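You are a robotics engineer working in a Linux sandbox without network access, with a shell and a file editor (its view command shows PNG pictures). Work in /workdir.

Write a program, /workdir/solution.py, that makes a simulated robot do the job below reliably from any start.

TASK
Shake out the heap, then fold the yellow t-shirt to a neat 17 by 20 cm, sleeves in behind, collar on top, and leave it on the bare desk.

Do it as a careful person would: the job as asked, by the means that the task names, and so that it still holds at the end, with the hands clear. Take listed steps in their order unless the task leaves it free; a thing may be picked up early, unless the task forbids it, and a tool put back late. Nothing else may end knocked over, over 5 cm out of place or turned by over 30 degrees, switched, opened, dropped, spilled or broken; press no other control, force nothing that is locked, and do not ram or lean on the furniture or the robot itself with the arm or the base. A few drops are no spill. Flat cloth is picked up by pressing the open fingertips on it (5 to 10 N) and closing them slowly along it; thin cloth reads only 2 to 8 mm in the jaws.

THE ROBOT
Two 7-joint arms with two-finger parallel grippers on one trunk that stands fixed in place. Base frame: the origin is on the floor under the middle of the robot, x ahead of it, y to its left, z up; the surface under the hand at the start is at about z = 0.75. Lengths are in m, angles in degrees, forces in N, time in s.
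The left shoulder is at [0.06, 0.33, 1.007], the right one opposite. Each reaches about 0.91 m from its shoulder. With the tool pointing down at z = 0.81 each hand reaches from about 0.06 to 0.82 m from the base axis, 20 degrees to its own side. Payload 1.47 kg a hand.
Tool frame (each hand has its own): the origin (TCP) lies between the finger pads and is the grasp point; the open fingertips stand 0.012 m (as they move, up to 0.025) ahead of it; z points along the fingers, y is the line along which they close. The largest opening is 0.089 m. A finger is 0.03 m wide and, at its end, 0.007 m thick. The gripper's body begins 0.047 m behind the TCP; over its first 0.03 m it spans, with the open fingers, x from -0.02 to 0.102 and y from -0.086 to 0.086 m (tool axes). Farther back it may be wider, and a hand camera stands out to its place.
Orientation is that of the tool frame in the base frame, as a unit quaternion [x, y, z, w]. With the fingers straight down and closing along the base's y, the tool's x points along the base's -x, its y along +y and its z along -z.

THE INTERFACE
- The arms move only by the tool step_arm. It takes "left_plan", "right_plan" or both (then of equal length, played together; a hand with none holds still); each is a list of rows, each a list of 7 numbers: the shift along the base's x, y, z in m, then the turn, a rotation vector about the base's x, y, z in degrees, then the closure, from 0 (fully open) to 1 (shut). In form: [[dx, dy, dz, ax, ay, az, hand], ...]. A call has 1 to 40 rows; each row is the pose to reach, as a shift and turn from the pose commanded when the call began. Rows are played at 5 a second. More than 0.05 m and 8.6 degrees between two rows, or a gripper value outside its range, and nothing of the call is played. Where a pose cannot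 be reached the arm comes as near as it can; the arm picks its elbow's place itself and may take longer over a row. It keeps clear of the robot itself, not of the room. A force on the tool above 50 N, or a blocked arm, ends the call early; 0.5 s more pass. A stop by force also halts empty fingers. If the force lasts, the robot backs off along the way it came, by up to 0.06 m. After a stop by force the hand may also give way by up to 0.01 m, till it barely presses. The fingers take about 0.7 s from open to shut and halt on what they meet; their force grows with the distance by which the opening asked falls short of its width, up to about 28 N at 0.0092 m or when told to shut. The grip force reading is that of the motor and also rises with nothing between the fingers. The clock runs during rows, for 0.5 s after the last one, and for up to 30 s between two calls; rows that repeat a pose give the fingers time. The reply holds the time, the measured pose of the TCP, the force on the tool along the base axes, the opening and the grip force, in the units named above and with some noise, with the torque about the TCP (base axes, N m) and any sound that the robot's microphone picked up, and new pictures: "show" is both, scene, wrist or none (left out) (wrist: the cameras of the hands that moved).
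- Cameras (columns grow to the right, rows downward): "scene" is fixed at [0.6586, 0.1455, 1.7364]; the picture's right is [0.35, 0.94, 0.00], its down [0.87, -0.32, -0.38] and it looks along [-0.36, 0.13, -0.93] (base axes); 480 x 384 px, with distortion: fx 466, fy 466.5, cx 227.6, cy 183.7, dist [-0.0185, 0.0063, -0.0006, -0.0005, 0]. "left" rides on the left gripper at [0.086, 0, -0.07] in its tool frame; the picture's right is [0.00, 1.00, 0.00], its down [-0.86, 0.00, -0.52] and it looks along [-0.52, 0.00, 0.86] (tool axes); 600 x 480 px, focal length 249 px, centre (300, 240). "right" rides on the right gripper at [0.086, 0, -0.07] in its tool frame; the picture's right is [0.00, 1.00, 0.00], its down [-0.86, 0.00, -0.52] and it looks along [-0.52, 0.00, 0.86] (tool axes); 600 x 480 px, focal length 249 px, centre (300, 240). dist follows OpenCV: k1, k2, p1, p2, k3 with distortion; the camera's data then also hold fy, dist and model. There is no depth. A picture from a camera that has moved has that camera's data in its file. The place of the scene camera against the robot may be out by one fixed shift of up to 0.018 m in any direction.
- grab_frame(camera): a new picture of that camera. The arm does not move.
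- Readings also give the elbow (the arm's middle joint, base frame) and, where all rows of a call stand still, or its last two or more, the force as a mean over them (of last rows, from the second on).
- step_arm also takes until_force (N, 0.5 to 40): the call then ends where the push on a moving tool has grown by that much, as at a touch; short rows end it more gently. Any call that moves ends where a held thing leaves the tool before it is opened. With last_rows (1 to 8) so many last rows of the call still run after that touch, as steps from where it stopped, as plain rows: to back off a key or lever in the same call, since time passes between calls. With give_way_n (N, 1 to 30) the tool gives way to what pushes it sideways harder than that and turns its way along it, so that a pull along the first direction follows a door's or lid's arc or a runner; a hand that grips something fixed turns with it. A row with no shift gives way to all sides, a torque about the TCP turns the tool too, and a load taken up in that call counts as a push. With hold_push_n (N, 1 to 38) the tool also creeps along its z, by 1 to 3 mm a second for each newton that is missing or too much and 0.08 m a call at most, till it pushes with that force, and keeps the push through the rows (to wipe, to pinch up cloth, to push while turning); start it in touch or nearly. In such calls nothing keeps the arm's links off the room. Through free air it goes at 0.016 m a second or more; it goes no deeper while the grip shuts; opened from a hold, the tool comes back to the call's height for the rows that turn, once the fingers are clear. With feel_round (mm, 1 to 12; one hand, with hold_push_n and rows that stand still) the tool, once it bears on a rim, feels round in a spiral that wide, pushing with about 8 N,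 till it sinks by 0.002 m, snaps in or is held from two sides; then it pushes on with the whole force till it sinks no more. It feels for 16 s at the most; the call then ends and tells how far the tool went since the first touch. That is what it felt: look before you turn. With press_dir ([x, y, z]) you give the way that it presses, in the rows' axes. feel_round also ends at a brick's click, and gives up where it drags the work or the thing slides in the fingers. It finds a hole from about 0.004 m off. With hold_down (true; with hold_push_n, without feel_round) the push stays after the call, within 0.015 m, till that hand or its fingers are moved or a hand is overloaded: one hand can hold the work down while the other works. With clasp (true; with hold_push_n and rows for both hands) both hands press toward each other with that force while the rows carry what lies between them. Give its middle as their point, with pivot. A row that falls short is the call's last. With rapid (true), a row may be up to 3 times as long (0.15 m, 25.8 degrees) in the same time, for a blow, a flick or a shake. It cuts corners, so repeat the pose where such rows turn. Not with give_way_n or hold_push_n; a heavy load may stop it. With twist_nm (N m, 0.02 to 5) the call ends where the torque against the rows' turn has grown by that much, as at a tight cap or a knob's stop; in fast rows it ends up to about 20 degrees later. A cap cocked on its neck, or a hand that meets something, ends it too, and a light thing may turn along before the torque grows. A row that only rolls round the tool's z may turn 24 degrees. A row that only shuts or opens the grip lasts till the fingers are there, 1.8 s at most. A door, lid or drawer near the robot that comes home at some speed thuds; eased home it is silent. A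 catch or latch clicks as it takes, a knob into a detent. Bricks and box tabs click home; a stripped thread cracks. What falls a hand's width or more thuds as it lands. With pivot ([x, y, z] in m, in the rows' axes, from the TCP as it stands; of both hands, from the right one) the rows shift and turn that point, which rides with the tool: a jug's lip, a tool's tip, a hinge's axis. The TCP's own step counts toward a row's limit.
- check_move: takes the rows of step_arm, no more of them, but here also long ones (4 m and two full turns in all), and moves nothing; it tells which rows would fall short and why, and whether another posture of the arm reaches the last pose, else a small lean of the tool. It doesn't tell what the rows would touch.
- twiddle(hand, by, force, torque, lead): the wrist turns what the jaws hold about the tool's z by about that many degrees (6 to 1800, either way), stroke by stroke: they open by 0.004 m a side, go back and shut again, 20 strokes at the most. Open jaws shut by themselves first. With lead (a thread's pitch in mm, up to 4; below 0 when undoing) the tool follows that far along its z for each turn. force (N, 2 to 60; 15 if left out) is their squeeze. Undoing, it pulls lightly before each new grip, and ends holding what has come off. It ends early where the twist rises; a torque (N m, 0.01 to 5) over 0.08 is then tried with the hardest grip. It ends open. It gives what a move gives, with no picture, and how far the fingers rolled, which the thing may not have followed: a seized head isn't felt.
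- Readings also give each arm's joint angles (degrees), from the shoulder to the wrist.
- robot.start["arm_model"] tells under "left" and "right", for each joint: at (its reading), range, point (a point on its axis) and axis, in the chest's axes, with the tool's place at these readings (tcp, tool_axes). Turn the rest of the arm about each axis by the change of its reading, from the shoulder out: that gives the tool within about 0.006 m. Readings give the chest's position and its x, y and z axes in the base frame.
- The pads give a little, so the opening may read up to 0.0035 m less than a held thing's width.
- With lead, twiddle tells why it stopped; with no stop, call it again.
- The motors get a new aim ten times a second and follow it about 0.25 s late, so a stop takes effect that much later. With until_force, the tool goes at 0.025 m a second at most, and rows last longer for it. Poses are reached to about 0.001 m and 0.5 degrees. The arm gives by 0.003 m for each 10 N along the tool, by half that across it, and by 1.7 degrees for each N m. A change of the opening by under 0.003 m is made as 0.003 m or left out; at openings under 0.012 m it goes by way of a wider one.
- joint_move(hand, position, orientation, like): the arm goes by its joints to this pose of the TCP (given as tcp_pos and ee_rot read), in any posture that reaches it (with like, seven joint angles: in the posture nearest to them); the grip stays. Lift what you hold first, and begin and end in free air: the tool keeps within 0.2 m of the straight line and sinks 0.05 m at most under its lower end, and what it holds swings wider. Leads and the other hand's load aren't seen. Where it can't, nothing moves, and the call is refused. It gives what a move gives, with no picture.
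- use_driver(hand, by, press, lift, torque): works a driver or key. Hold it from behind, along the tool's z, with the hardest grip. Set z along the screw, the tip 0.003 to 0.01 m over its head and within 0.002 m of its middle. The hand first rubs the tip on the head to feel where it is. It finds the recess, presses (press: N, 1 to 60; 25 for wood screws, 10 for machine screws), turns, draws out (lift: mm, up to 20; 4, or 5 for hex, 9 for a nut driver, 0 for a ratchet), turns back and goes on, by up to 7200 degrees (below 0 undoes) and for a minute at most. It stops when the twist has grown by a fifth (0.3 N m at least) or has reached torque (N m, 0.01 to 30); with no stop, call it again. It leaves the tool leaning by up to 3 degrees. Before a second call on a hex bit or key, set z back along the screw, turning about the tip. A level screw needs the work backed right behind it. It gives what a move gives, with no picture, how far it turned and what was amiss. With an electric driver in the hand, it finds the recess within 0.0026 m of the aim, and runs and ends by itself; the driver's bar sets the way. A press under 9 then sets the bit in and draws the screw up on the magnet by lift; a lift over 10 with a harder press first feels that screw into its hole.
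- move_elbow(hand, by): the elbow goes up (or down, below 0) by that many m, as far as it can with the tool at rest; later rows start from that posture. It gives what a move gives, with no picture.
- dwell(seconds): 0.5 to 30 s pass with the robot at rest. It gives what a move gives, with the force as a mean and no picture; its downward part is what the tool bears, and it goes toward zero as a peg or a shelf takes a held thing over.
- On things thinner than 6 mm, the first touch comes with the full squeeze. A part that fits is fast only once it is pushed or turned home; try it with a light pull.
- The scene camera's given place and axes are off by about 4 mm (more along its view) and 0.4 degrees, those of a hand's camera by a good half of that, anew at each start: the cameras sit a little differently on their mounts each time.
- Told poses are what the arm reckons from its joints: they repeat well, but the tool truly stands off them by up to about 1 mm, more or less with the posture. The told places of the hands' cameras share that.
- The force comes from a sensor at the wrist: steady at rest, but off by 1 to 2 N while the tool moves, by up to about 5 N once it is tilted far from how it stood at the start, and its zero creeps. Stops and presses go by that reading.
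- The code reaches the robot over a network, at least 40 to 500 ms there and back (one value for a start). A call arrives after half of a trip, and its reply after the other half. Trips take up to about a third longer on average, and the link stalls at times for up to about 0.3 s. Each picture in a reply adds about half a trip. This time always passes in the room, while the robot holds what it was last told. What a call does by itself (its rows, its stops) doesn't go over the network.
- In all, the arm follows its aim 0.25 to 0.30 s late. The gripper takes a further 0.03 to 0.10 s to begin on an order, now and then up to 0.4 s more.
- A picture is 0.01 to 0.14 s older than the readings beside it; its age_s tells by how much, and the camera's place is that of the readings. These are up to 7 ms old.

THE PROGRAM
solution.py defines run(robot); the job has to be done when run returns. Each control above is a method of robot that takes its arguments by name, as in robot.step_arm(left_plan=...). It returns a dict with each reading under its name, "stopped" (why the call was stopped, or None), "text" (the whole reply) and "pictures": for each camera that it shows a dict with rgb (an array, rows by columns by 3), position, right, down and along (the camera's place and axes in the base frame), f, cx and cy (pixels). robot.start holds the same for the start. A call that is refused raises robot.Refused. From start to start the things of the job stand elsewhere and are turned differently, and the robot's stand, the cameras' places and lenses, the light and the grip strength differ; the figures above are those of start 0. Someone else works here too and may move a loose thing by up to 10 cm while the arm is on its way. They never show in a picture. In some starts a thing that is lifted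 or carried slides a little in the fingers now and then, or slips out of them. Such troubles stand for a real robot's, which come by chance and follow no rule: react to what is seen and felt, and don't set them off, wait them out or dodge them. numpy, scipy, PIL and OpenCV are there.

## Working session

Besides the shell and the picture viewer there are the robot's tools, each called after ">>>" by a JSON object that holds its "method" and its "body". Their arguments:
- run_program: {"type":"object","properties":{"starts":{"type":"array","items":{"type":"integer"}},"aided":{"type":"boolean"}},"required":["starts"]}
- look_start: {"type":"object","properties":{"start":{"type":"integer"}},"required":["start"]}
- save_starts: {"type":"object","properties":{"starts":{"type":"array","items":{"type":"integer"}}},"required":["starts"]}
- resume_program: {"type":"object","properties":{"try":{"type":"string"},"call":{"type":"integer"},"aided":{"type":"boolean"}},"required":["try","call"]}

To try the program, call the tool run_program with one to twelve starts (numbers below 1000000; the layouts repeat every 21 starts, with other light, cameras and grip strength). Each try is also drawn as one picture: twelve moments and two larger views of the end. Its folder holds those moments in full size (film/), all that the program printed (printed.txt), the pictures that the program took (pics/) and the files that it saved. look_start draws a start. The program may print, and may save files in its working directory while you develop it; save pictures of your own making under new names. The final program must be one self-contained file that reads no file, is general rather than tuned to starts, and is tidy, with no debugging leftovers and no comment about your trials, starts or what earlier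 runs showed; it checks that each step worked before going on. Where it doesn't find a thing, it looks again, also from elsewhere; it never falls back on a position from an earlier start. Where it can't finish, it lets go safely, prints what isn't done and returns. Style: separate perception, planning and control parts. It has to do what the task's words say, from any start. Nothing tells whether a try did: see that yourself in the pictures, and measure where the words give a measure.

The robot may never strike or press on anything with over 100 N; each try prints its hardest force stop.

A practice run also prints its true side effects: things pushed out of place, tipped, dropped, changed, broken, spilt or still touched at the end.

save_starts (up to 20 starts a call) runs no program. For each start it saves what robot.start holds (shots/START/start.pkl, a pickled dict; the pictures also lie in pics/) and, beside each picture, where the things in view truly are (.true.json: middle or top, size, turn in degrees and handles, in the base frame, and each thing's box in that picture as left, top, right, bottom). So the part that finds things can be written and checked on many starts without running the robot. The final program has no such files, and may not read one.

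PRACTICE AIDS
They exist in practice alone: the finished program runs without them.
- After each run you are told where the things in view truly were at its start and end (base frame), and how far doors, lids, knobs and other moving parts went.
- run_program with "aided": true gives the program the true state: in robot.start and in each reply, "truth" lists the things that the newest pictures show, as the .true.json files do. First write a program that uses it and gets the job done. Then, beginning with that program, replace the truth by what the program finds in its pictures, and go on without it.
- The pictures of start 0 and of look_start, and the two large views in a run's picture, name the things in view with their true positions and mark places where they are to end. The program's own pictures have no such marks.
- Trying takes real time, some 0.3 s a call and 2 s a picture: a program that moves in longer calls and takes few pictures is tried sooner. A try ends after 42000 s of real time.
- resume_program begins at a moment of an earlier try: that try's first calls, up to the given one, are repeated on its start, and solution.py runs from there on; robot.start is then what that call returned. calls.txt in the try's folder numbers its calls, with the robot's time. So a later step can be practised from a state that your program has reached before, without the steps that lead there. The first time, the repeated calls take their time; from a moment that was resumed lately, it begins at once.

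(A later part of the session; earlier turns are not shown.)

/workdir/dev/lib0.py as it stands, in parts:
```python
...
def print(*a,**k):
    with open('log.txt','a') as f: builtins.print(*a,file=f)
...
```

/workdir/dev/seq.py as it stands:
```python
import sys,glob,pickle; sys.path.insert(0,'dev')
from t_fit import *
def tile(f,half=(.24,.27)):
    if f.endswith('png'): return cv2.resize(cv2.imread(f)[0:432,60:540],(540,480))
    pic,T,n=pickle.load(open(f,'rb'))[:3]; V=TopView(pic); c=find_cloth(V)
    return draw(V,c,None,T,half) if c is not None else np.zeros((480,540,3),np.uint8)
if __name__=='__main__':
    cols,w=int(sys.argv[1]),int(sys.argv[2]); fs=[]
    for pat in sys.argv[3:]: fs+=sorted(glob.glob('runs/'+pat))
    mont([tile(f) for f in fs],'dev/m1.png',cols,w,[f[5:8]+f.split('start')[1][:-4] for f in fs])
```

```bash
cd /workdir && cat src/b_see.py; cat dev/wrap.py; cat dev/finals.py; cat dev/story.py
```

```text
# ---------------------------------------------------------------- perception

CELL = 0.002                    # the top view's grid: rows run along x, columns along y
GRID_CORNER = np.array([0.1, -0.6])
GRID_SHAPE = (500, 850)
GRID = GRID_CORNER + CELL * np.moveaxis(np.indices(GRID_SHAPE), 0, -1)
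OWN_GRIPPER = np.array([(0, 330), (110, 330), (165, 262), (215, 262), (215, 395), (385, 395), (385, 262),
                        (435, 262), (490, 330), (600, 330), (600, 480), (0, 480)])


def to_cell(xy):
    return (np.asarray(xy)[..., :2] - GRID_CORNER) / CELL


def to_desk(cell):
    return np.asarray(cell) * CELL + GRID_CORNER


def disc(radius):
    size = 2 * int(round(radius / CELL)) + 1
    return cv2.getStructuringElement(cv2.MORPH_ELLIPSE, (size, size))


def morph(mask, operation, radius):
    return cv2.morphologyEx(mask.astype(np.uint8), operation, disc(radius)) > 0


def largest(mask):
    labels, count = ndimage.label(mask)
    return labels == 1 + np.argmax(np.bincount(labels.ravel())[1:]) if count else mask


def local_mean(values, where, radius, default):
    def blur(image):
        small = cv2.resize(image.astype(np.float32), None, fx=0.2, fy=0.2, interpolation=cv2.INTER_AREA)
        return cv2.resize(cv2.GaussianBlur(small, (0, 0), 0.2 * radius / CELL), GRID_SHAPE[::-1])
    return (blur(values * where) + 0.01 * default) / (blur(where) + 0.01)


class DistanceField:
    """Signed distance to the edge of a mask, below zero inside it."""

    def __init__(self, mask, corner):
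        self.corner = np.asarray(corner)
        outside, inside = ndimage.distance_transform_edt(~mask), ndimage.distance_transform_edt(mask)
        self.field = CELL * np.where(mask, 0.5 - inside, outside - 0.5)

    @classmethod
    def of_polygon(cls, polygon, margin=0.4):
        corner = polygon.min(0) - margin
        mask = np.zeros(((polygon.max(0) + margin - corner) / CELL).astype(int), np.uint8)
        cv2.fillPoly(mask, [np.round((polygon - corner)[:, ::-1] / CELL).astype(np.int32)], 1)
        return cls(mask > 0, corner)

    def __call__(self, points, order=1):
        cells = np.moveaxis((np.atleast_2d(points)[..., :2] - self.corner) / CELL, -1, 0)
        return ndimage.map_coordinates(self.field, cells, order=order, mode='nearest')


def pixel_of(picture, points):
    rays = points - picture['position']
    depth = np.maximum(rays @ picture['along'], 1e-3)
    return (picture['cx'] + picture['f'] * (rays @ picture['right']) / depth,
            picture['cy'] + picture['f'] * (rays @ picture['down']) / depth)


class TopView:
    """A hand camera's picture laid onto the plane of the desk, as colour ratios that shade barely changes."""

    def __init__(self, picture, height=0.003):
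        points = np.dstack([GRID, np.full(GRID_SHAPE, DESK_Z + height)])
        columns, rows = (c.astype(np.float32) for c in pixel_of(picture, points))
        clear = np.ones(picture['rgb'].shape[:2], np.uint8)
        cv2.fillPoly(clear, [OWN_GRIPPER], 0)
        self.seen = morph(cv2.remap(clear, columns, rows, cv2.INTER_NEAREST), cv2.MORPH_ERODE, 0.006)
        self.rgb = cv2.remap(np.ascontiguousarray(picture['rgb']), columns, rows, cv2.INTER_LINEAR)
        red, green, blue = np.log(cv2.GaussianBlur(self.rgb.astype(np.float32), (0, 0), 1.0) + 3).transpose(2, 0, 1)
        self.yellow = (red + green) / 2 - blue
        self.redness = red - green
        self.light = green
        self.camera = np.array(picture['position'])


class Cloth:
    """The shirt's outline and print in one top view."""

    def __init__(self, view, mask, printed):
        self.view, self.mask = view, mask
        self.area = mask.sum() * CELL ** 2
        self.points = to_desk(np.argwhere(mask))
        self.centre = self.points.mean(0)
        self.yellow = np.median(view.yellow[mask])
        self.print_points = to_desk(np.argwhere(printed))
        self.print_area = printed.sum() * CELL ** 2
        contour = max(cv2.findContours(mask.astype(np.uint8), cv2.RETR_EXTERNAL, cv2.CHAIN_APPROX_NONE)[0], key=len)
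        self.outline = to_desk(contour[:, 0, ::-1])
        self.field = DistanceField(mask, GRID_CORNER)
        steepness = ndimage.maximum_filter(ndimage.gaussian_gradient_magnitude(view.yellow, 1.0), 3)
        self.whole = bool(view.seen[self.field.field < 0.004].all())
        self.sharpness = float(np.median(steepness[contour[:, 0, 1], contour[:, 0, 0]]))

    def just_inside(self, xy, depth=0.018):
        """The place nearest to xy that lies so deep inside the outline."""
        ring = self.points[np.argsort(np.abs(self.field(self.points) + depth))[:len(self.outline) * 2]]
        return ring[np.argmin(np.linalg.norm(ring - xy, axis=1))]


def find_cloth(view, region=None, yellowest=np.inf):
    """The shirt is the large patch that is a good deal yellower than the wood round it."""
    region = view.seen if region is None else view.seen & region
    if not region.any():
        return None
    region = region & (view.light > np.percentile(view.light[region], 75) - 1.4)
    yellow = np.where(region, np.minimum(view.yellow, yellowest), -1).astype(np.float32)
    solid = cv2.erode(cv2.GaussianBlur(yellow, (0, 0), 1.5), disc(0.012))
    peak = np.sort(solid, axis=None)[-int(0.0015 / CELL ** 2)]
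    core = largest(morph(yellow > peak - 0.12, cv2.MORPH_OPEN, 0.004))
    if not core.any():
        return None
    level = np.median(yellow[core])
    distance = ndimage.distance_transform_edt(~core) * CELL
    around = yellow[region & (distance > 0.02) & (distance < 0.15) & (yellow < level - 0.15)]
    if around.size < 500:
        return None
    wood = np.percentile(around, 75)
    if level - wood < 0.2:
        return None
    threshold = wood + 0.5 * (level - wood)
    for _ in range(4):
        plain = morph(yellow > threshold, cv2.MORPH_OPEN, 0.004)
        labels, _ = ndimage.label(morph(plain, cv2.MORPH_DILATE, 0.004))
        plain &= labels == np.bincount(labels[core]).argmax()
        if not plain.any():
            return None
        bare = region & (yellow < threshold) & ~ndimage.binary_fill_holes(morph(plain, cv2.MORPH_DILATE, 0.006))
        local_wood = local_mean(np.maximum(yellow, wood - 0.08), bare, 0.025, wood)
        threshold = local_wood + max(0.13, 0.42 * np.median((yellow - local_wood)[plain]))
    redness = np.median(view.redness[plain])
    coloured = (view.yellow < wood - 0.3) | (view.redness > redness + 0.25)
    hull = ndimage.binary_fill_holes(morph(plain, cv2.MORPH_CLOSE, 0.02))
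    inked = coloured & hull & ~plain
    mask = ndimage.binary_fill_holes(morph(plain | (morph(inked, cv2.MORPH_DILATE, 0.006) & hull),
                                           cv2.MORPH_CLOSE, 0.003))
    printed = mask & ((view.redness < redness - 0.3) | (view.redness > redness + 0.25))
    cloth = Cloth(view, largest(mask), morph(printed, cv2.MORPH_OPEN, 0.002))
    return cloth if 0.006 < cloth.area < 0.16 and cloth.sharpness > 0.04 else None


def first_edge(views, cloth, axis, sign, band):
    """Goes from the shirt along x (axis 0) or y (axis 1) to the first straight edge that runs through a band."""
    low, high = np.clip(np.round((np.array(band) - GRID_CORNER[1 - axis]) / CELL).astype(int), 0, None)
    strength = np.zeros(GRID_SHAPE[axis])
    hidden = np.moveaxis(morph(cloth.mask, cv2.MORPH_DILATE, 0.03), axis, 0)[:, low:high]
    for view in views:
        seen = np.moveaxis(morph(view.seen, cv2.MORPH_ERODE, 0.008), axis, 0)[:, low:high] & ~hidden
        change = sum(weight * np.abs(ndimage.gaussian_filter(channel, 1.5, order=(1 - axis, axis)))
                     for weight, channel in ((1, view.yellow), (1, view.redness), (0.5, view.light)))
        change = np.moveaxis(change, axis, 0)[:, low:high]
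        rows = np.flatnonzero(seen.sum(1) * CELL > 0.08)
        median = np.ma.median(np.ma.array(change[rows], mask=~seen[rows]), axis=1)
        strength[rows] = np.maximum(strength[rows], median)
    ahead = np.arange(int(to_cell(cloth.centre)[axis]), GRID_SHAPE[axis] if sign > 0 else -1, sign)
    strong = np.flatnonzero(strength[ahead] > 0.045)
    if not strong.size:
        return None
    near = ahead[strong[0]:strong[0] + 6]
    return float(GRID_CORNER[axis] + CELL * near[np.argmax(strength[near])])


def standing_things(views, top):
    """Sharply edged patches of the desk's top that look like wood in no view; a patch of glare fades out softly."""
    woodiness = np.max([np.where(view.seen, view.yellow - np.percentile(view.yellow[top & view.seen], 60), -1)
                        for view in views], axis=0)
    dull = top & (woodiness < -0.17)
    steepness = ndimage.maximum_filter(ndimage.gaussian_gradient_magnitude(woodiness, 2), 3)
    labels, _ = ndimage.label(morph(dull, cv2.MORPH_OPEN, 0.02))
    rims = labels * (morph(labels > 0, cv2.MORPH_GRADIENT, CELL) & morph(top, cv2.MORPH_ERODE, 0.014))
    sharp = [label for label in np.unique(rims)[1:] if np.median(steepness[rims == label]) > 0.022]
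    return dull & morph(np.isin(labels, sharp), cv2.MORPH_DILATE, 0.012)


class Desk:
    """The desk's edges and the wall at its end, with the distances to what stands on it and to what lies on it."""

    def __init__(self, views, cloth, near, far, left):
        self.near, self.far, self.left = near, far, left
        x, y = np.moveaxis(GRID, -1, 0)
        top = (x > near + 0.004) & (x < far - 0.004) & (y < left - 0.004)
        self.surround = (x > near - 0.07) & (x < far + 0.02) & (y < left)
        tall = standing_things(views, top & (cloth.field.field > 0.01))
        tall |= tall[int(to_cell((far - 0.03, 0))[0])] & (x >= far - 0.03)
        thin = np.zeros(GRID_SHAPE, bool)
        for view in views:
            pale = cv2.morphologyEx(view.yellow, cv2.MORPH_BLACKHAT, disc(0.008)) > 0.15
            thin |= pale & morph(top & view.seen, cv2.MORPH_ERODE, 0.008)
        labels, _ = ndimage.label(thin & (cloth.field.field > 0.05), np.ones((3, 3)))
        thin = (np.bincount(labels.ravel()) > 80)[labels] & (labels > 0)
        self.clearance = DistanceField(tall | (y > left), GRID_CORNER)
        self.bareness = DistanceField(tall | thin | (y > left), GRID_CORNER)

    def inset(self, xy):
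        """How far places lie inside the near and the far edge."""
        x = np.asarray(xy)[..., 0]
        return np.minimum(x - self.near, self.far - x)

    def room_round(self, outline):
        """How much bare desk there is at least round an outline."""
        return min(self.inset(outline).min(), self.bareness(outline).min())


def find_edges(views, cloth):
    """The desk's near, far and left edge round the shirt; None for one that is not in view."""
    x, y = cloth.centre
    near = first_edge(views, cloth, 0, -1, (y - 0.3, y + 0.1))
    far = first_edge(views, cloth, 0, 1, (y - 0.2, y + 0.1))
    left = first_edge(views, cloth, 1, 1, (near or x - 0.1, far or x + 0.25))
    return near, far, left


import sys; sys.path.insert(0,'/workdir/dev')
import devhook
_run=run
def run(robot): devhook.wrap(globals(),_run,robot)
"""first and last looks at each package"""
import sys; sys.path[:0]=['.','dev']
from packs import *
P=list(packs(sys.argv[1])); ims=[];L=[]
for i,(name,c,T) in enumerate(P):
    ims.append(cv2.resize(draw(c.view,c,None,T,(.125,.125)),None,fx=2,fy=2,interpolation=cv2.INTER_CUBIC)); L.append(name[4:]+' n%d t%d'%(1e3*T['neck'][2]-750,1e3*T['top_z']-750))
w=int(sys.argv[2]); mont(ims,'dev/m1.png',min(len(ims),1900//w),w,L)
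import sys,glob,re
for d in sorted(glob.glob(f'runs/{sys.argv[1]}*')):
    out=[]; k=0
    for l in open(d+'/log.txt'):
        w=l.split()
        if not w or l[0]=='#': continue
        if w[0]=='LOOK': k=int(w[1])
        elif w[0]=='VARIANT': out.append('V'+''.join(w[1:]))
        elif w[0]=='SHEET': out.append(f"[{k}:{w[1]}"+(f" l{w[3]}" if w[3]!='None' else '')+(f" h{w[5]}" if w[5]!='None' else '')+{'None':'','True':' F','False':' B'}[w[7]]+(' p' if w[9]!='0' else '')+']')
        elif w[0]=='STEP' and w[1]!='fold_flap': out.append({'shake_out':'S1','lay_by_sleeves':'S2','draw_out':'S3','fold':'FOLD','fold_across':'X'}.get(w[1],w[1])+(w[3][0] if len(w)>3 else '')+'@%.0f'%float(w[2]))
        elif w[0]=='PRINT': out.append('!'+' '.join(w[1:]).replace('Setback: ','')[:60])
        elif w[0] in('PACKAGE','NOTE'): out.append(l.strip()[len(w[0]):])
        elif w[0]=='TEXT' and ('leant' in l or 'short' in l): out.append('T'+l.strip()[6:90])
        elif 'Error' in w[0]: out.append(l.strip()[:80])
    n=int(d.split('start')[1]); print(n,f'L{n%21}',' '.join(out))
```

```bash
cd /workdir && grep -n "print_area\|\.camera\b\|\.rgb\b" src/*.py | head; sed -i '/self.print_area = /d' src/b_see.py; grep -rn "print_area" dev/*.py | head -5; sh dev/build.sh src/e_job.py && python -m pyflakes solution.py 2>/dev/null; python -c "
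import ast,re
s=open('solution.py').read(); t=ast.parse(s)
names=[n.name for n in ast.walk(t) if isinstance(n,(ast.FunctionDef,ast.ClassDef))]
names+=[x.id for n in t.body if isinstance(n,ast.Assign) for tt in n.targets for x in ast.walk(tt) if isinstance(x,ast.Name)]
names+=re.findall(r'self\.(\w+)\s*=',s)
print([n for n in set(names) if len(re.findall(r'\b'+n+r'\b',s))<2])
"; grep -n "import\|open(" solution.py
```

```text
src/b_see.py:78:        self.rgb = cv2.remap(np.ascontiguousarray(picture['rgb']), columns, rows, cv2.INTER_LINEAR)
src/b_see.py:79:        red, green, blue = np.log(cv2.GaussianBlur(self.rgb.astype(np.float32), (0, 0), 1.0) + 3).transpose(2, 0, 1)
src/b_see.py:83:        self.camera = np.array(picture['position'])
src/b_see.py:96:        self.print_area = printed.sum() * CELL ** 2
dev/devhook.py:52:                s=a[0]; log('SHEET a%.0f'%(s.cloth.area*1e3),'lie',s.lie and round(s.lie.error*1e3,1),'hem',s.hem and round(s.hem.error*1e3,1),'front',s.front_up,'print %.0f'%(s.cloth.print_area*1e4))
dev/exp10.py:135:                lie=min((fit_lie(cloth,c) for c in (False,True)),key=lambda l:l.error+0.002*l.creased); log('LIE',lie.numbers.round(3),round(lie.error,4),round(lie.worst,3),'area',round(cloth.area,4),'print',cloth.print_area)
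dev/sol030.py:142:        self.print_area = printed.sum() * CELL ** 2
dev/t_neck.py:10:    print(k,'a%.0f s%.0f fl%.1f cr%.1f hem%.1f'%(c.area*1e3,c.sharpness*1e3,L[0].error*1e3,L[1].error*1e3,h.error*1e3),'ok' if ok else 'XX','deep%.0f sh%.0f p%.0f'%(1e3*seam_contrast(c,lie,0.378,(0.065,0.056),55),1e3*seam_contrast(c,lie,0.378,(0.026,0.06),35),c.print_area*1e4))
dev/t_neck2.py:11:    R.append((name,*np.round(1e3*np.array([score(p,p.lie,(0,)),score(p,p.lie,(-.012,.012)),score(p,rev,(-.012,.012)),T['neck'][2]-.75,c.print_area*10])).astype(int).tolist()))
['__call__']
2:import contextlib
3:from collections import namedtuple
5:import cv2
6:import numpy as np
7:from scipy import ndimage, optimize
8:from scipy.spatial.transform import Rotation
514:    def lies_open(self):
1357:            if sheet.lies_open() and self.plan.suits(hem) and (sheet.lies_smooth() or not exacting):
```

```bash
cd /workdir && sed -i 's/s.cloth.print_area\*1e4/len(s.cloth.print_points)*.04/' dev/devhook.py && grep -ln "\.camera" dev/*.py; sed -i '/self.camera = np.array/d' src/b_see.py; sh dev/build.sh src/e_job.py; python -c "import solution"; tail -3 solution.py; cp solution.py dev/sol032.py
```

```text
dev/sol030.py
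        with contextlib.suppress(*job.hands.troubles):
            job.handler.travel({}, OPEN, HANDS)
    print(f'Not done: {fault}.' if fault else 'Done: the shirt lies folded on the desk.')
```

>>> {"method": "run_program", "body": {"starts": [693,694,695,696,697,698,699,700,701,702,703,704]}}

```text
start 693: the program ran to its end; ended at 379 s after 182 calls; force stops 0; side effects: none; picture: runs/032_start693/film.png
truly, at the start (base frame, m): bare desk top [0.515, 0.094, 0.75], turned -90.0 degrees; yellow t-shirt middle [0.451, 0.559, 0.784], its own corners (two of the hem, then the upper outer ends) [[0.359, 0.514, 0.753], [0.451, 0.523, 0.751], [0.529, 0.497, 0.754], [0.404, 0.649, 0.751]], the middle of its top edge [0.539, 0.612, 0.761], 23% lying open; white box middle [0.712, -0.15, 0.825], turned -93.0 degrees
truly, at the end (base frame, m): bare desk top [0.515, 0.094, 0.75], turned -90.0 degrees; yellow t-shirt middle [0.486, 0.36, 0.762], its own corners (two of the hem, then the upper outer ends) [[0.579, 0.368, 0.759], [0.587, 0.334, 0.771], [0.467, 0.323, 0.759], [0.513, 0.405, 0.76]], the middle of its top edge [0.555, 0.349, 0.76], 25% lying open; blue towel middle [0.437, -0.412, 0.771], its own corners [[0.443, -0.367, 0.753], [0.511, -0.479, 0.753], [0.442, -0.53, 0.758], [0.334, -0.327, 0.754]], 29% lying open
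Folded to 15.9 by 19.3 cm.
Done: the shirt lies folded on the desk.

start 694: the program ran to its end; ended at 357 s after 176 calls; force stops 0; side effects: none; picture: runs/032_start694/film.png
truly, at the start (base frame, m): bare desk top [0.515, -0.106, 0.75], turned -90.0 degrees; yellow t-shirt middle [0.47, 0.403, 0.784], its own corners (two of the hem, then the upper outer ends) [[0.37, 0.383, 0.753], [0.462, 0.369, 0.751], [0.53, 0.324, 0.754], [0.448, 0.502, 0.751]], the middle of its top edge [0.569, 0.433, 0.761], 23% lying open; white box middle [0.712, -0.35, 0.825], turned -93.0 degrees; thick USB cable middle [0.82, -0.134, 0.759]
truly, at the end (base frame, m): bare desk top [0.515, -0.106, 0.75], turned -90.0 degrees; yellow t-shirt middle [0.473, 0.111, 0.763], its own corners (two of the hem, then the upper outer ends) [[0.571, 0.15, 0.765], [0.571, 0.114, 0.759], [0.485, 0.1, 0.759], [0.492, 0.043, 0.765]], the middle of its top edge [0.554, 0.109, 0.762], 25% lying open; blue towel middle [0.437, -0.612, 0.771], its own corners [[0.443, -0.567, 0.753], [0.511, -0.679, 0.753], [0.442, -0.73, 0.758], [0.334, -0.527, 0.754]], 29% lying open
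Setback: stopped in row 9 (left hand): the held thing left the tool; the commanded pose is now the measured one
Folded to 16.2 by 19.1 cm.
Done: the shirt lies folded on the desk.

start 695: the program ran to its end; ended at 1090 s after 557 calls; force stops 0; side effects: none; picture: runs/032_start695/film.png
truly, at the start (base frame, m): bare desk top [0.515, -0.106, 0.75], turned -90.0 degrees; yellow t-shirt middle [0.391, 0.417, 0.784], its own corners (two of the hem, then the upper outer ends) [[0.294, 0.384, 0.753], [0.386, 0.382, 0.751], [0.46, 0.346, 0.754], [0.356, 0.512, 0.751]], the middle of its top edge [0.485, 0.459, 0.761], 23% lying open; white box middle [0.712, -0.35, 0.825], turned -93.0 degrees; thick USB cable middle [0.82, -0.134, 0.759]; camera base middle [0.884, -0.245, 0.76], turned -128.0 degrees; battery charger plug middle [0.889, -0.151, 0.755], turned 100.0 degrees; thick USB cable USB-A plug middle [0.936, -0.19, 0.784], turned -45.0 degrees; battery charger cord middle [0.921, -0.098, 0.761]
truly, at the end (base frame, m): bare desk top [0.515, -0.106, 0.75], turned -90.0 degrees; yellow t-shirt middle [0.462, 0.107, 0.762], its own corners (two of the hem, then the upper outer ends) [[0.55, 0.137, 0.764], [0.556, 0.077, 0.76], [0.499, 0.081, 0.758], [0.468, 0.132, 0.755]], the middle of its top edge [0.552, 0.107, 0.758], 27% lying open; blue towel middle [0.437, -0.612, 0.771], its own corners [[0.443, -0.567, 0.753], [0.511, -0.679, 0.753], [0.442, -0.73, 0.758], [0.334, -0.527, 0.754]], 29% lying open
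Folded to 20.0 by 18.5 cm.
Folded to 20.2 by 18.6 cm.
Folded to 17.2 by 19.4 cm.
Done: the shirt lies folded on the desk.

start 696: the program ran to its end; ended at 999 s after 438 calls; force stops 0; side effects: none; picture: runs/032_start696/film.png
truly, at the start (base frame, m): bare desk top [0.665, -0.156, 0.75], turned -90.0 degrees; yellow t-shirt middle [0.607, 0.289, 0.784], its own corners (two of the hem, then the upper outer ends) [[0.506, 0.295, 0.753], [0.59, 0.258, 0.751], [0.645, 0.197, 0.754], [0.611, 0.391, 0.751]], the middle of its top edge [0.711, 0.292, 0.761], 23% lying open
truly, at the end (base frame, m): bare desk top [0.665, -0.156, 0.75], turned -90.0 degrees; yellow t-shirt middle [0.629, 0.106, 0.761], its own corners (two of the hem, then the upper outer ends) [[0.729, 0.118, 0.761], [0.724, 0.079, 0.768], [0.668, 0.158, 0.76], [0.636, 0.066, 0.763]], the middle of its top edge [0.71, 0.094, 0.759], 26% lying open
Folded to 16.8 by 19.0 cm.
Done: the shirt lies folded on the desk.

start 697: the program ran to its end; ended at 361 s after 164 calls; force stops 0; side effects: none; picture: runs/032_start697/film.png
truly, at the start (base frame, m): bare desk top [0.665, -0.156, 0.75], turned -90.0 degrees; yellow t-shirt middle [0.593, 0.358, 0.784], its own corners (two of the hem, then the upper outer ends) [[0.495, 0.33, 0.753], [0.587, 0.323, 0.751], [0.659, 0.283, 0.754], [0.563, 0.455, 0.751]], the middle of its top edge [0.689, 0.395, 0.761], 23% lying open
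truly, at the end (base frame, m): bare desk top [0.665, -0.156, 0.75], turned -90.0 degrees; yellow t-shirt middle [0.691, 0.096, 0.763], its own corners (two of the hem, then the upper outer ends) [[0.795, 0.133, 0.764], [0.783, 0.048, 0.765], [0.704, 0.068, 0.759], [0.696, 0.072, 0.769]], the middle of its top edge [0.766, 0.084, 0.756], 26% lying open
Folded to 17.0 by 18.8 cm.
Done: the shirt lies folded on the desk.

start 698: the program ran to its end; ended at 897 s after 386 calls; force stops 0; side effects: none; picture: runs/032_start698/film.png
truly, at the start (base frame, m): bare desk top [0.465, 0.244, 0.75], turned -90.0 degrees; yellow t-shirt middle [0.403, 0.718, 0.784], its own corners (two of the hem, then the upper outer ends) [[0.315, 0.668, 0.753], [0.406, 0.683, 0.751], [0.485, 0.661, 0.754], [0.351, 0.805, 0.751]], the middle of its top edge [0.488, 0.777, 0.761], 23% lying open; white box middle [0.662, 0.0, 0.825], turned -93.0 degrees; blue towel middle [0.387, -0.262, 0.771], its own corners [[0.393, -0.217, 0.753], [0.461, -0.329, 0.753], [0.392, -0.38, 0.758], [0.284, -0.177, 0.754]], 29% lying open; thick USB cable middle [0.77, 0.216, 0.759]; camera base middle [0.834, 0.106, 0.76], turned -128.0 degrees
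truly, at the end (base frame, m): bare desk top [0.465, 0.244, 0.75], turned -90.0 degrees; yellow t-shirt middle [0.458, 0.422, 0.761], its own corners (two of the hem, then the upper outer ends) [[0.544, 0.482, 0.769], [0.558, 0.399, 0.762], [0.46, 0.47, 0.759], [0.483, 0.412, 0.759]], the middle of its top edge [0.537, 0.437, 0.756], 27% lying open; blue towel middle [0.387, -0.262, 0.771], its own corners [[0.393, -0.217, 0.753], [0.461, -0.329, 0.753], [0.392, -0.38, 0.758], [0.284, -0.177, 0.754]], 29% lying open
Folded to 19.8 by 19.1 cm.
Folded to 17.6 by 18.6 cm.
Done: the shirt lies folded on the desk.

start 699: the program ran to its end; ended at 386 s after 156 calls; force stops 0; side effects: none; picture: runs/032_start699/film.png
truly, at the start (base frame, m): bare desk top [0.665, -0.156, 0.75], turned -90.0 degrees; yellow t-shirt middle [0.632, 0.345, 0.784], its own corners (two of the hem, then the upper outer ends) [[0.536, 0.31, 0.753], [0.628, 0.31, 0.751], [0.703, 0.275, 0.754], [0.595, 0.44, 0.751]], the middle of its top edge [0.725, 0.388, 0.761], 23% lying open
truly, at the end (base frame, m): bare desk top [0.665, -0.156, 0.75], turned -90.0 degrees; yellow t-shirt middle [0.634, 0.117, 0.763], its own corners (two of the hem, then the upper outer ends) [[0.731, 0.176, 0.758], [0.733, 0.096, 0.761], [0.617, 0.067, 0.759], [0.678, 0.102, 0.767]], the middle of its top edge [0.706, 0.124, 0.759], 27% lying open
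Folded to 17.5 by 19.5 cm.
Done: the shirt lies folded on the desk.

start 700: the program ran to its end; ended at 686 s after 310 calls; force stops 0; side effects: none; picture: runs/032_start700/film.png
truly, at the start (base frame, m): bare desk top [0.615, 0.094, 0.75], turned -90.0 degrees; yellow t-shirt middle [0.559, 0.542, 0.784], its own corners (two of the hem, then the upper outer ends) [[0.473, 0.488, 0.753], [0.563, 0.507, 0.751], [0.643, 0.489, 0.754], [0.503, 0.627, 0.751]], the middle of its top edge [0.641, 0.604, 0.761], 23% lying open
truly, at the end (base frame, m): bare desk top [0.615, 0.094, 0.75], turned -90.0 degrees; yellow t-shirt middle [0.553, 0.261, 0.762], its own corners (two of the hem, then the upper outer ends) [[0.659, 0.287, 0.767], [0.654, 0.221, 0.764], [0.561, 0.203, 0.758], [0.536, 0.289, 0.759]], the middle of its top edge [0.624, 0.264, 0.757], 27% lying open; blue towel middle [0.537, -0.412, 0.771], its own corners [[0.543, -0.367, 0.753], [0.611, -0.479, 0.753], [0.542, -0.53, 0.758], [0.434, -0.327, 0.754]], 29% lying open
Folded to 17.2 by 19.4 cm.
Folded to 17.4 by 19.2 cm.
Done: the shirt lies folded on the desk.

start 701: the program ran to its end; ended at 507 s after 237 calls; force stops 0; side effects: none; picture: runs/032_start701/film.png
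truly, at the start (base frame, m): bare desk top [0.415, 0.194, 0.75], turned -90.0 degrees; yellow t-shirt middle [0.302, 0.694, 0.784], its own corners (two of the hem, then the upper outer ends) [[0.204, 0.666, 0.753], [0.296, 0.659, 0.751], [0.368, 0.62, 0.754], [0.272, 0.791, 0.751]], the middle of its top edge [0.398, 0.731, 0.761], 23% lying open; white box middle [0.612, -0.05, 0.825], turned -93.0 degrees; thick USB cable middle [0.72, 0.166, 0.759]; battery charger plug middle [0.789, 0.149, 0.755], turned 100.0 degrees; blue towel middle [0.337, -0.312, 0.771], its own corners [[0.343, -0.267, 0.753], [0.411, -0.379, 0.753], [0.342, -0.43, 0.758], [0.234, -0.227, 0.754]], 29% lying open
truly, at the end (base frame, m): bare desk top [0.415, 0.194, 0.75], turned -90.0 degrees; yellow t-shirt middle [0.406, 0.391, 0.762], its own corners (two of the hem, then the upper outer ends) [[0.503, 0.407, 0.764], [0.505, 0.358, 0.769], [0.404, 0.38, 0.755], [0.442, 0.361, 0.764]], the middle of its top edge [0.488, 0.38, 0.761], 27% lying open; blue towel middle [0.337, -0.312, 0.771], its own corners [[0.343, -0.267, 0.753], [0.411, -0.379, 0.753], [0.342, -0.43, 0.758], [0.234, -0.227, 0.754]], 29% lying open
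Folded to 17.2 by 19.4 cm.
Done: the shirt lies folded on the desk.

start 702: the program ran to its end; ended at 478 s after 243 calls; force stops 0; side effects: none; picture: runs/032_start702/film.png
truly, at the start (base frame, m): bare desk top [0.665, -0.156, 0.75], turned -90.0 degrees; yellow t-shirt middle [0.591, 0.274, 0.784], its own corners (two of the hem, then the upper outer ends) [[0.496, 0.237, 0.753], [0.588, 0.239, 0.751], [0.663, 0.205, 0.754], [0.553, 0.368, 0.751]], the middle of its top edge [0.684, 0.319, 0.761], 23% lying open
truly, at the end (base frame, m): bare desk top [0.665, -0.156, 0.75], turned -90.0 degrees; yellow t-shirt middle [0.654, 0.109, 0.763], its own corners (two of the hem, then the upper outer ends) [[0.76, 0.107, 0.758], [0.74, 0.058, 0.769], [0.635, 0.048, 0.76], [0.655, 0.17, 0.762]], the middle of its top edge [0.725, 0.083, 0.757], 24% lying open
Setback: the fingers got no hold of the cloth
Folded to 15.6 by 19.2 cm.
Done: the shirt lies folded on the desk.

start 703: the program ran to its end; ended at 1647 s after 704 calls; force stops 0; side effects: none; picture: runs/032_start703/film.png
truly, at the start (base frame, m): bare desk top [0.715, -0.106, 0.75], turned -90.0 degrees; yellow t-shirt middle [0.648, 0.309, 0.784], its own corners (two of the hem, then the upper outer ends) [[0.547, 0.292, 0.753], [0.638, 0.275, 0.751], [0.705, 0.228, 0.754], [0.628, 0.409, 0.751]], the middle of its top edge [0.747, 0.336, 0.761], 23% lying open
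truly, at the end (base frame, m): bare desk top [0.715, -0.106, 0.75], turned -90.0 degrees; yellow t-shirt middle [0.656, 0.146, 0.759], its own corners (two of the hem, then the upper outer ends) [[0.838, 0.286, 0.755], [0.822, 0.027, 0.752], [0.62, -0.039, 0.753], [0.547, 0.316, 0.751]], the middle of its top edge [0.629, 0.111, 0.752], 69% lying open
Not done: the shirt is not folded.

start 704: the program ran to its end; ended at 1873 s after 719 calls; force stops 0; side effects: none; picture: runs/032_start704/film.png
truly, at the start (base frame, m): bare desk top [0.515, 0.294, 0.75], turned -90.0 degrees; yellow t-shirt middle [0.433, 0.712, 0.784], its own corners (two of the hem, then the upper outer ends) [[0.35, 0.654, 0.753], [0.439, 0.677, 0.751], [0.52, 0.663, 0.754], [0.374, 0.794, 0.751]], the middle of its top edge [0.513, 0.778, 0.761], 23% lying open; white box middle [0.712, 0.05, 0.825], turned -93.0 degrees; blue towel middle [0.437, -0.212, 0.771], its own corners [[0.443, -0.167, 0.753], [0.511, -0.279, 0.753], [0.442, -0.33, 0.758], [0.334, -0.127, 0.754]], 29% lying open
truly, at the end (base frame, m): bare desk top [0.515, 0.294, 0.75], turned -90.0 degrees; yellow t-shirt middle [0.405, 0.469, 0.758], its own corners (two of the hem, then the upper outer ends) [[0.589, 0.602, 0.752], [0.556, 0.312, 0.762], [0.336, 0.275, 0.753], [0.374, 0.668, 0.76]], the middle of its top edge [0.405, 0.471, 0.756], 68% lying open; blue towel middle [0.437, -0.212, 0.771], its own corners [[0.443, -0.167, 0.753], [0.511, -0.279, 0.753], [0.442, -0.33, 0.758], [0.334, -0.127, 0.754]], 29% lying open
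Setback: the right arm has no room for a move
Setback: the right arm has no room for a move
Not done: the shirt is not spread out.
```

```bash
cd /workdir; ls runs/032_start703 runs/032_start703/film; ls runs/032_start703/pics | wc -l; ls runs/032_start703/pics | head -20; head -c 1500 runs/032_start703/calls.txt; cat runs/032_start703/pics/00[5-9]_left.json | head -c 1200; cat dev/packs.py dev/opens.py; grep -n "def draw" -A22 dev/*.py | head -60
```

```text
runs/032_start703:
calls.txt
film
film.png
pics
printed.txt
solution.py

runs/032_start703/film:
00_0s.png
01_56s.png
02_96s.png
03_154s.png
04_250s.png
05_395s.png
06_547s.png
07_757s.png
08_933s.png
09_1148s.png
10_1346s.png
11_1647s.png
106
000_left.json
000_left.png
000_right.json
000_right.png
000_scene.json
000_scene.png
005_left.json
005_left.png
008_left.json
008_left.png
010_left.json
010_left.png
014_left.json
014_left.png
028_right.json
028_right.png
049_left.json
049_left.png
074_left.json
074_left.png
1 1.4 s step_arm
2 5.1 s joint_move
3 9.4 s joint_move
4 9.6 s grab_frame
5 12.3 s step_arm
6 12.5 s grab_frame
7 15.6 s step_arm
8 15.8 s grab_frame
9 24.5 s joint_move
10 26.7 s step_arm
11 26.8 s grab_frame
12 30.2 s step_arm
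13 32.2 s step_arm
14 34.3 s step_arm
15 35.3 s step_arm
16 37.6 s step_arm
17 39.9 s step_arm
18 42.3 s step_arm
19 47.2 s step_arm
20 50.3 s step_arm
21 50.4 s grab_frame
22 54.3 s step_arm
23 56.3 s step_arm
24 58.5 s step_arm
25 59.6 s step_arm
26 61.8 s step_arm
27 64.1 s step_arm
28 65.2 s step_arm
29 66.3 s step_arm
30 67.4 s step_arm
31 68.9 s step_arm
32 71.2 s joint_move
33 73.6 s step_arm
34 76.8 s step_arm
35 81.7 s step_arm
36 84.2 s step_arm
37 84.3 s grab_frame
38 86.5 s joint_move
39 90.4 s step_arm
40 92.5 s step_arm
41 94.8 s step_arm
42 96.4 s step_arm
43 99.7 s step_arm
44 102.8 s step_arm
45 103.9 s step_arm
46 105.0 s step_arm
47 106.1 s step_arm
48 107.2 s step_arm
49 108.2 s step_arm
50 110.3 s step_arm
51 112.6 s step_arm
52 115.7 s step_arm
53 116.8 s step_arm
54 118.2 s step_arm
55 122.1 s step_arm
56 122.3 s grab_frame
57 127.6 s step_arm
58 129.6 s step_arm
59 131.7 s step_arm
60 133.6 s step_arm
61 134.6 s step_arm
62 137.1 s step_arm
63 139.8 s step_arm
64 140.9 s step_arm
65 142.0 s step_arm
66 143.1 s step_arm
67 145.2 s step_arm
68 147.7 s step_arm
69 151.0 s step_arm
70 152.3 s step_arm
71 153.6 s step_arm
72 157.1 s step_arm
73 157.2 s grab_frame
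74 163.5 s step_arm
75 165.7 s step_arm
76 167.7 s step_arm
77 173.8 s{"position": [0.4681, 0.1941, 1.3186], "right": [-0.0013, -1.0, 0.003], "down": [-0.9806, 0.0019, 0.1963], "along": [-0.1964, -0.0026, -0.9806], "f": 249.4, "cx": 300.0, "cy": 240.0, "age_s": 0.031}{"position": [0.408, -0.1796, 1.3177], "right": [0.0032, -1.0, -0.0008], "down": [-0.9878, -0.003, -0.1563], "along": [0.1563, 0.0013, -0.9878], "f": 249.4, "cx": 300.0, "cy": 240.0, "age_s": 0.028}import sys,glob,pickle,re; sys.path.insert(0,'dev')
from seq import *
def packs(runs):
  for d in sorted(sum([glob.glob(f'runs/{r}*') for r in runs.split(',')],[])):
    for f in sorted(glob.glob(d+'/look*.pkl')):
        if not re.search('_(X|F|survey)',f): continue
        pic,T,n=pickle.load(open(f,'rb'))[:3]
        if not T or not .22<T['lies_open']<.36 or T['top_z']>.83 or ('survey' in f and d[5:8] in('018','026','027')): continue
        c=find_cloth(TopView(pic,.012))
        if c is None or not c.whole: continue
        yield f[5:8]+' '+f.split('start')[1].replace('look','')[:6],c,T
def size(T):
    k=np.array(T['corners'])[:,:2]; s=np.linalg.norm(k-np.roll(k,1,0),axis=1); return s
if __name__=='__main__':
    ims=[];L=[]
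    for name,c,T in packs(sys.argv[1]):
        p=Package(c,Lie([*c.centre,np.pi]))
        print(name,'top',T['top_z'],'neck',T['neck'][2],'open',T['lies_open'],size(T).round(3),np.round([p.width,p.length,p.fullness],3),p.collar_on_top)
        ims.append(cv2.resize(draw(c.view,c,None,T,(.125,.125)),None,fx=2,fy=2,interpolation=cv2.INTER_CUBIC)); L.append(name+' %d'%(1e3*T['neck'][2]-750))
    w=int(sys.argv[2]); mont(ims,'dev/m1.png',min(len(ims),1900//w),w,L)
"""open states just before the side folds"""
import sys,glob,pickle,re; sys.path[:0]=['.','dev']
from seq import *
def opens(runs):
  for d in sorted(sum([glob.glob(f'runs/{r}*') for r in runs.split(',')],[])):
    F=sorted(glob.glob(d+'/look*.pkl'))
    for i,f in enumerate(F[:-1]):
        if '_F' not in f and '_F' in F[i+1]:
            p,T,_=pickle.load(open(f,'rb')); c=find_cloth(TopView(p)); yield d[5:8]+' '+d[-3:]+' L%d'%(int(d[-3:])%21),c,T
if __name__=='__main__':
    ims=[];L=[]
    for name,c,T in opens(sys.argv[1]):
        ims.append(draw(c.view,c,fit_hem(c),T,(.24,.27))); L.append(name)
    w=int(sys.argv[2]); mont(ims,'dev/m1.png',1900//w,w,L)
dev/sol030.py:794:    def drawing_out(self, spot):
dev/sol030.py-795-        """Lays the shirt down by its hem while both hands go away from the robot."""
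dev/sol030.py-796-        return self.by_hem(spot, ((0.192, 0.19), (0.072, 0.05), (HEM_HOLD[0], 0.012)))
dev/sol030.py-797-
dev/sol030.py-798-    def tipping(self, hem, length):
dev/sol030.py-799-        """Lifts the hem past the upright, so that a flap of the collar falls open; gives that and the lie to follow."""
dev/sol030.py-800-        crease = min(length, 0.27)
dev/sol030.py-801-        aside = np.clip(hem.own(self.spot.spread((crease, 0)))[1], -0.08, 0.08)
dev/sol030.py-802-        draw = max(0, NEAREST + 0.025 - hem.spread((crease + 0.09, 0))[0])
dev/sol030.py-803-        lane = Lie.with_hem_at(hem.spread((-draw, aside)), heading(hem.along))
dev/sol030.py-804-        stations = [(0.03 - crease, 0.07), (-0.14, 0.21), (0, 0.26)] + 3 * [(0.09, 0.235)] + [(0, 0.265)]
dev/sol030.py-805-        beyond = min(draw, 0.03) - self.spot.own(lane.spread((0, 0)))[0]
dev/sol030.py-806-        beyond = max(0, min(beyond, self.desk.inset(self.spot.spread((0, 0))) - 0.02, 0.055))
dev/sol030.py-807-        return (self.by_hem(lane, [(crease + past, height) for past, height in stations]),
dev/sol030.py-808-                self.spot.shifted(-beyond * self.spot.along))
dev/sol030.py-809-
dev/sol030.py-810-    def _spot(self):
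dev/sol030.py-811-        """Where the open shirt is to lie: within reach for all folds, its collar as little over the edge as can be."""
dev/sol030.py-812-        def worth(spot):
dev/sol030.py-813-            hem = spot.spread(np.linspace((0, -HEM), (0, HEM), 15))
dev/sol030.py-814-            room = min(self.desk.clearance(spot.spread(OUTLINE)).min() - 0.02, self.desk.bareness(hem).min() - 0.005,
dev/sol030.py-815-                       self.desk.inset(hem).min() - 0.035)
dev/sol030.py-816-            if room < -0.02:
--
dev/sol030.py:863:    def drawn(self, lie, holds):
dev/sol030.py-864-        """The lie to which the shirt has to be drawn for both hands to reach its hem."""
dev/sol030.py-865-        def worth(draw):
dev/sol030.py-866-            drawn = lie.shifted(draw * lie.along)
dev/sol030.py-867-            corners = drawn.spread([(along, across) for along in (-0.025, 0.18) for across in (-0.09, 0, 0.09)])
dev/sol030.py-868-            spare = self.margin(self.collar_raising(drawn, holds)[0], self.collar_laying(drawn, holds + (0.05, 0))[-1])
dev/sol030.py-869-            return min(spare, self.desk.inset(corners).min() - 0.015, self.desk.bareness(corners).min() - 0.01,
dev/sol030.py-870-                       0.012) - 0.05 * draw
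dev/sol030.py-871-        return lie.shifted(max(np.arange(0.03, 0.225, 0.01), key=worth) * lie.along)
dev/sol030.py-872-
dev/sol030.py-873-    def on_package(self, lie, own, turn=0):
dev/sol030.py-874-        """The left hand on the folded shirt, its jaws across it or turned from there."""
dev/sol030.py-875-        return self.touching('left', lie.spread(own), heading(-lie.along) + turn)['left']
--
dev/sol032.py:853:    def drawing_out(self, spot):
dev/sol032.py-854-        """Lays the shirt down by its hem while both hands go away from the robot."""
dev/sol032.py-855-        return self.by_hem(spot, ((0.192, 0.19), (0.072, 0.05), (HEM_HOLD[0], 0.012)))
dev/sol032.py-856-
dev/sol032.py-857-    def tipping(self, hem, length):
dev/sol032.py-858-        """Lifts the hem past the upright, so that a flap of the collar falls open; gives that and the lie to follow."""
dev/sol032.py-859-        crease = min(length, 0.27)
dev/sol032.py-860-        aside = np.clip(hem.own(self.spot.spread((crease, 0)))[1], -0.08, 0.08)
dev/sol032.py-861-        draw = max(0, NEAREST + 0.025 - hem.spread((crease + 0.09, 0))[0])
dev/sol032.py-862-        lane = Lie.with_hem_at(hem.spread((-draw, aside)), heading(hem.along))
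dev/sol032.py-863-        stations = [(0.03 - crease, 0.07), (-0.14, 0.21), (0, 0.26)] + 3 * [(0.09, 0.235)] + [(0, 0.265)]
dev/sol032.py-864-        beyond = min(draw, 0.03) - self.spot.own(lane.spread((0, 0)))[0]
dev/sol032.py-865-        beyond = max(0, min(beyond, self.desk.inset(self.spot.spread((0, 0))) - 0.02, 0.055))
dev/sol032.py-866-        return (self.by_hem(lane, [(crease + past, height) for past, height in stations]),
dev/sol032.py-867-                self.spot.shifted(-beyond * self.spot.along))
dev/sol032.py-868-
dev/sol032.py-869-    def _spot(self):
dev/sol032.py-870-        """Where the open shirt is to lie: within reach for all folds, its collar as little over the edge as can be."""
dev/sol032.py-871-        def worth(spot):
dev/sol032.py-872-            hem = spot.spread(np.linspace((0, -HEM), (0, HEM), 15))
dev/sol032.py-873-            room = min(self.desk.clearance(spot.spread(OUTLINE)).min() - 0.02, self.desk.bareness(hem).min() - 0.005,
dev/sol032.py-874-                       self.desk.inset(hem).min() - 0.035)
```

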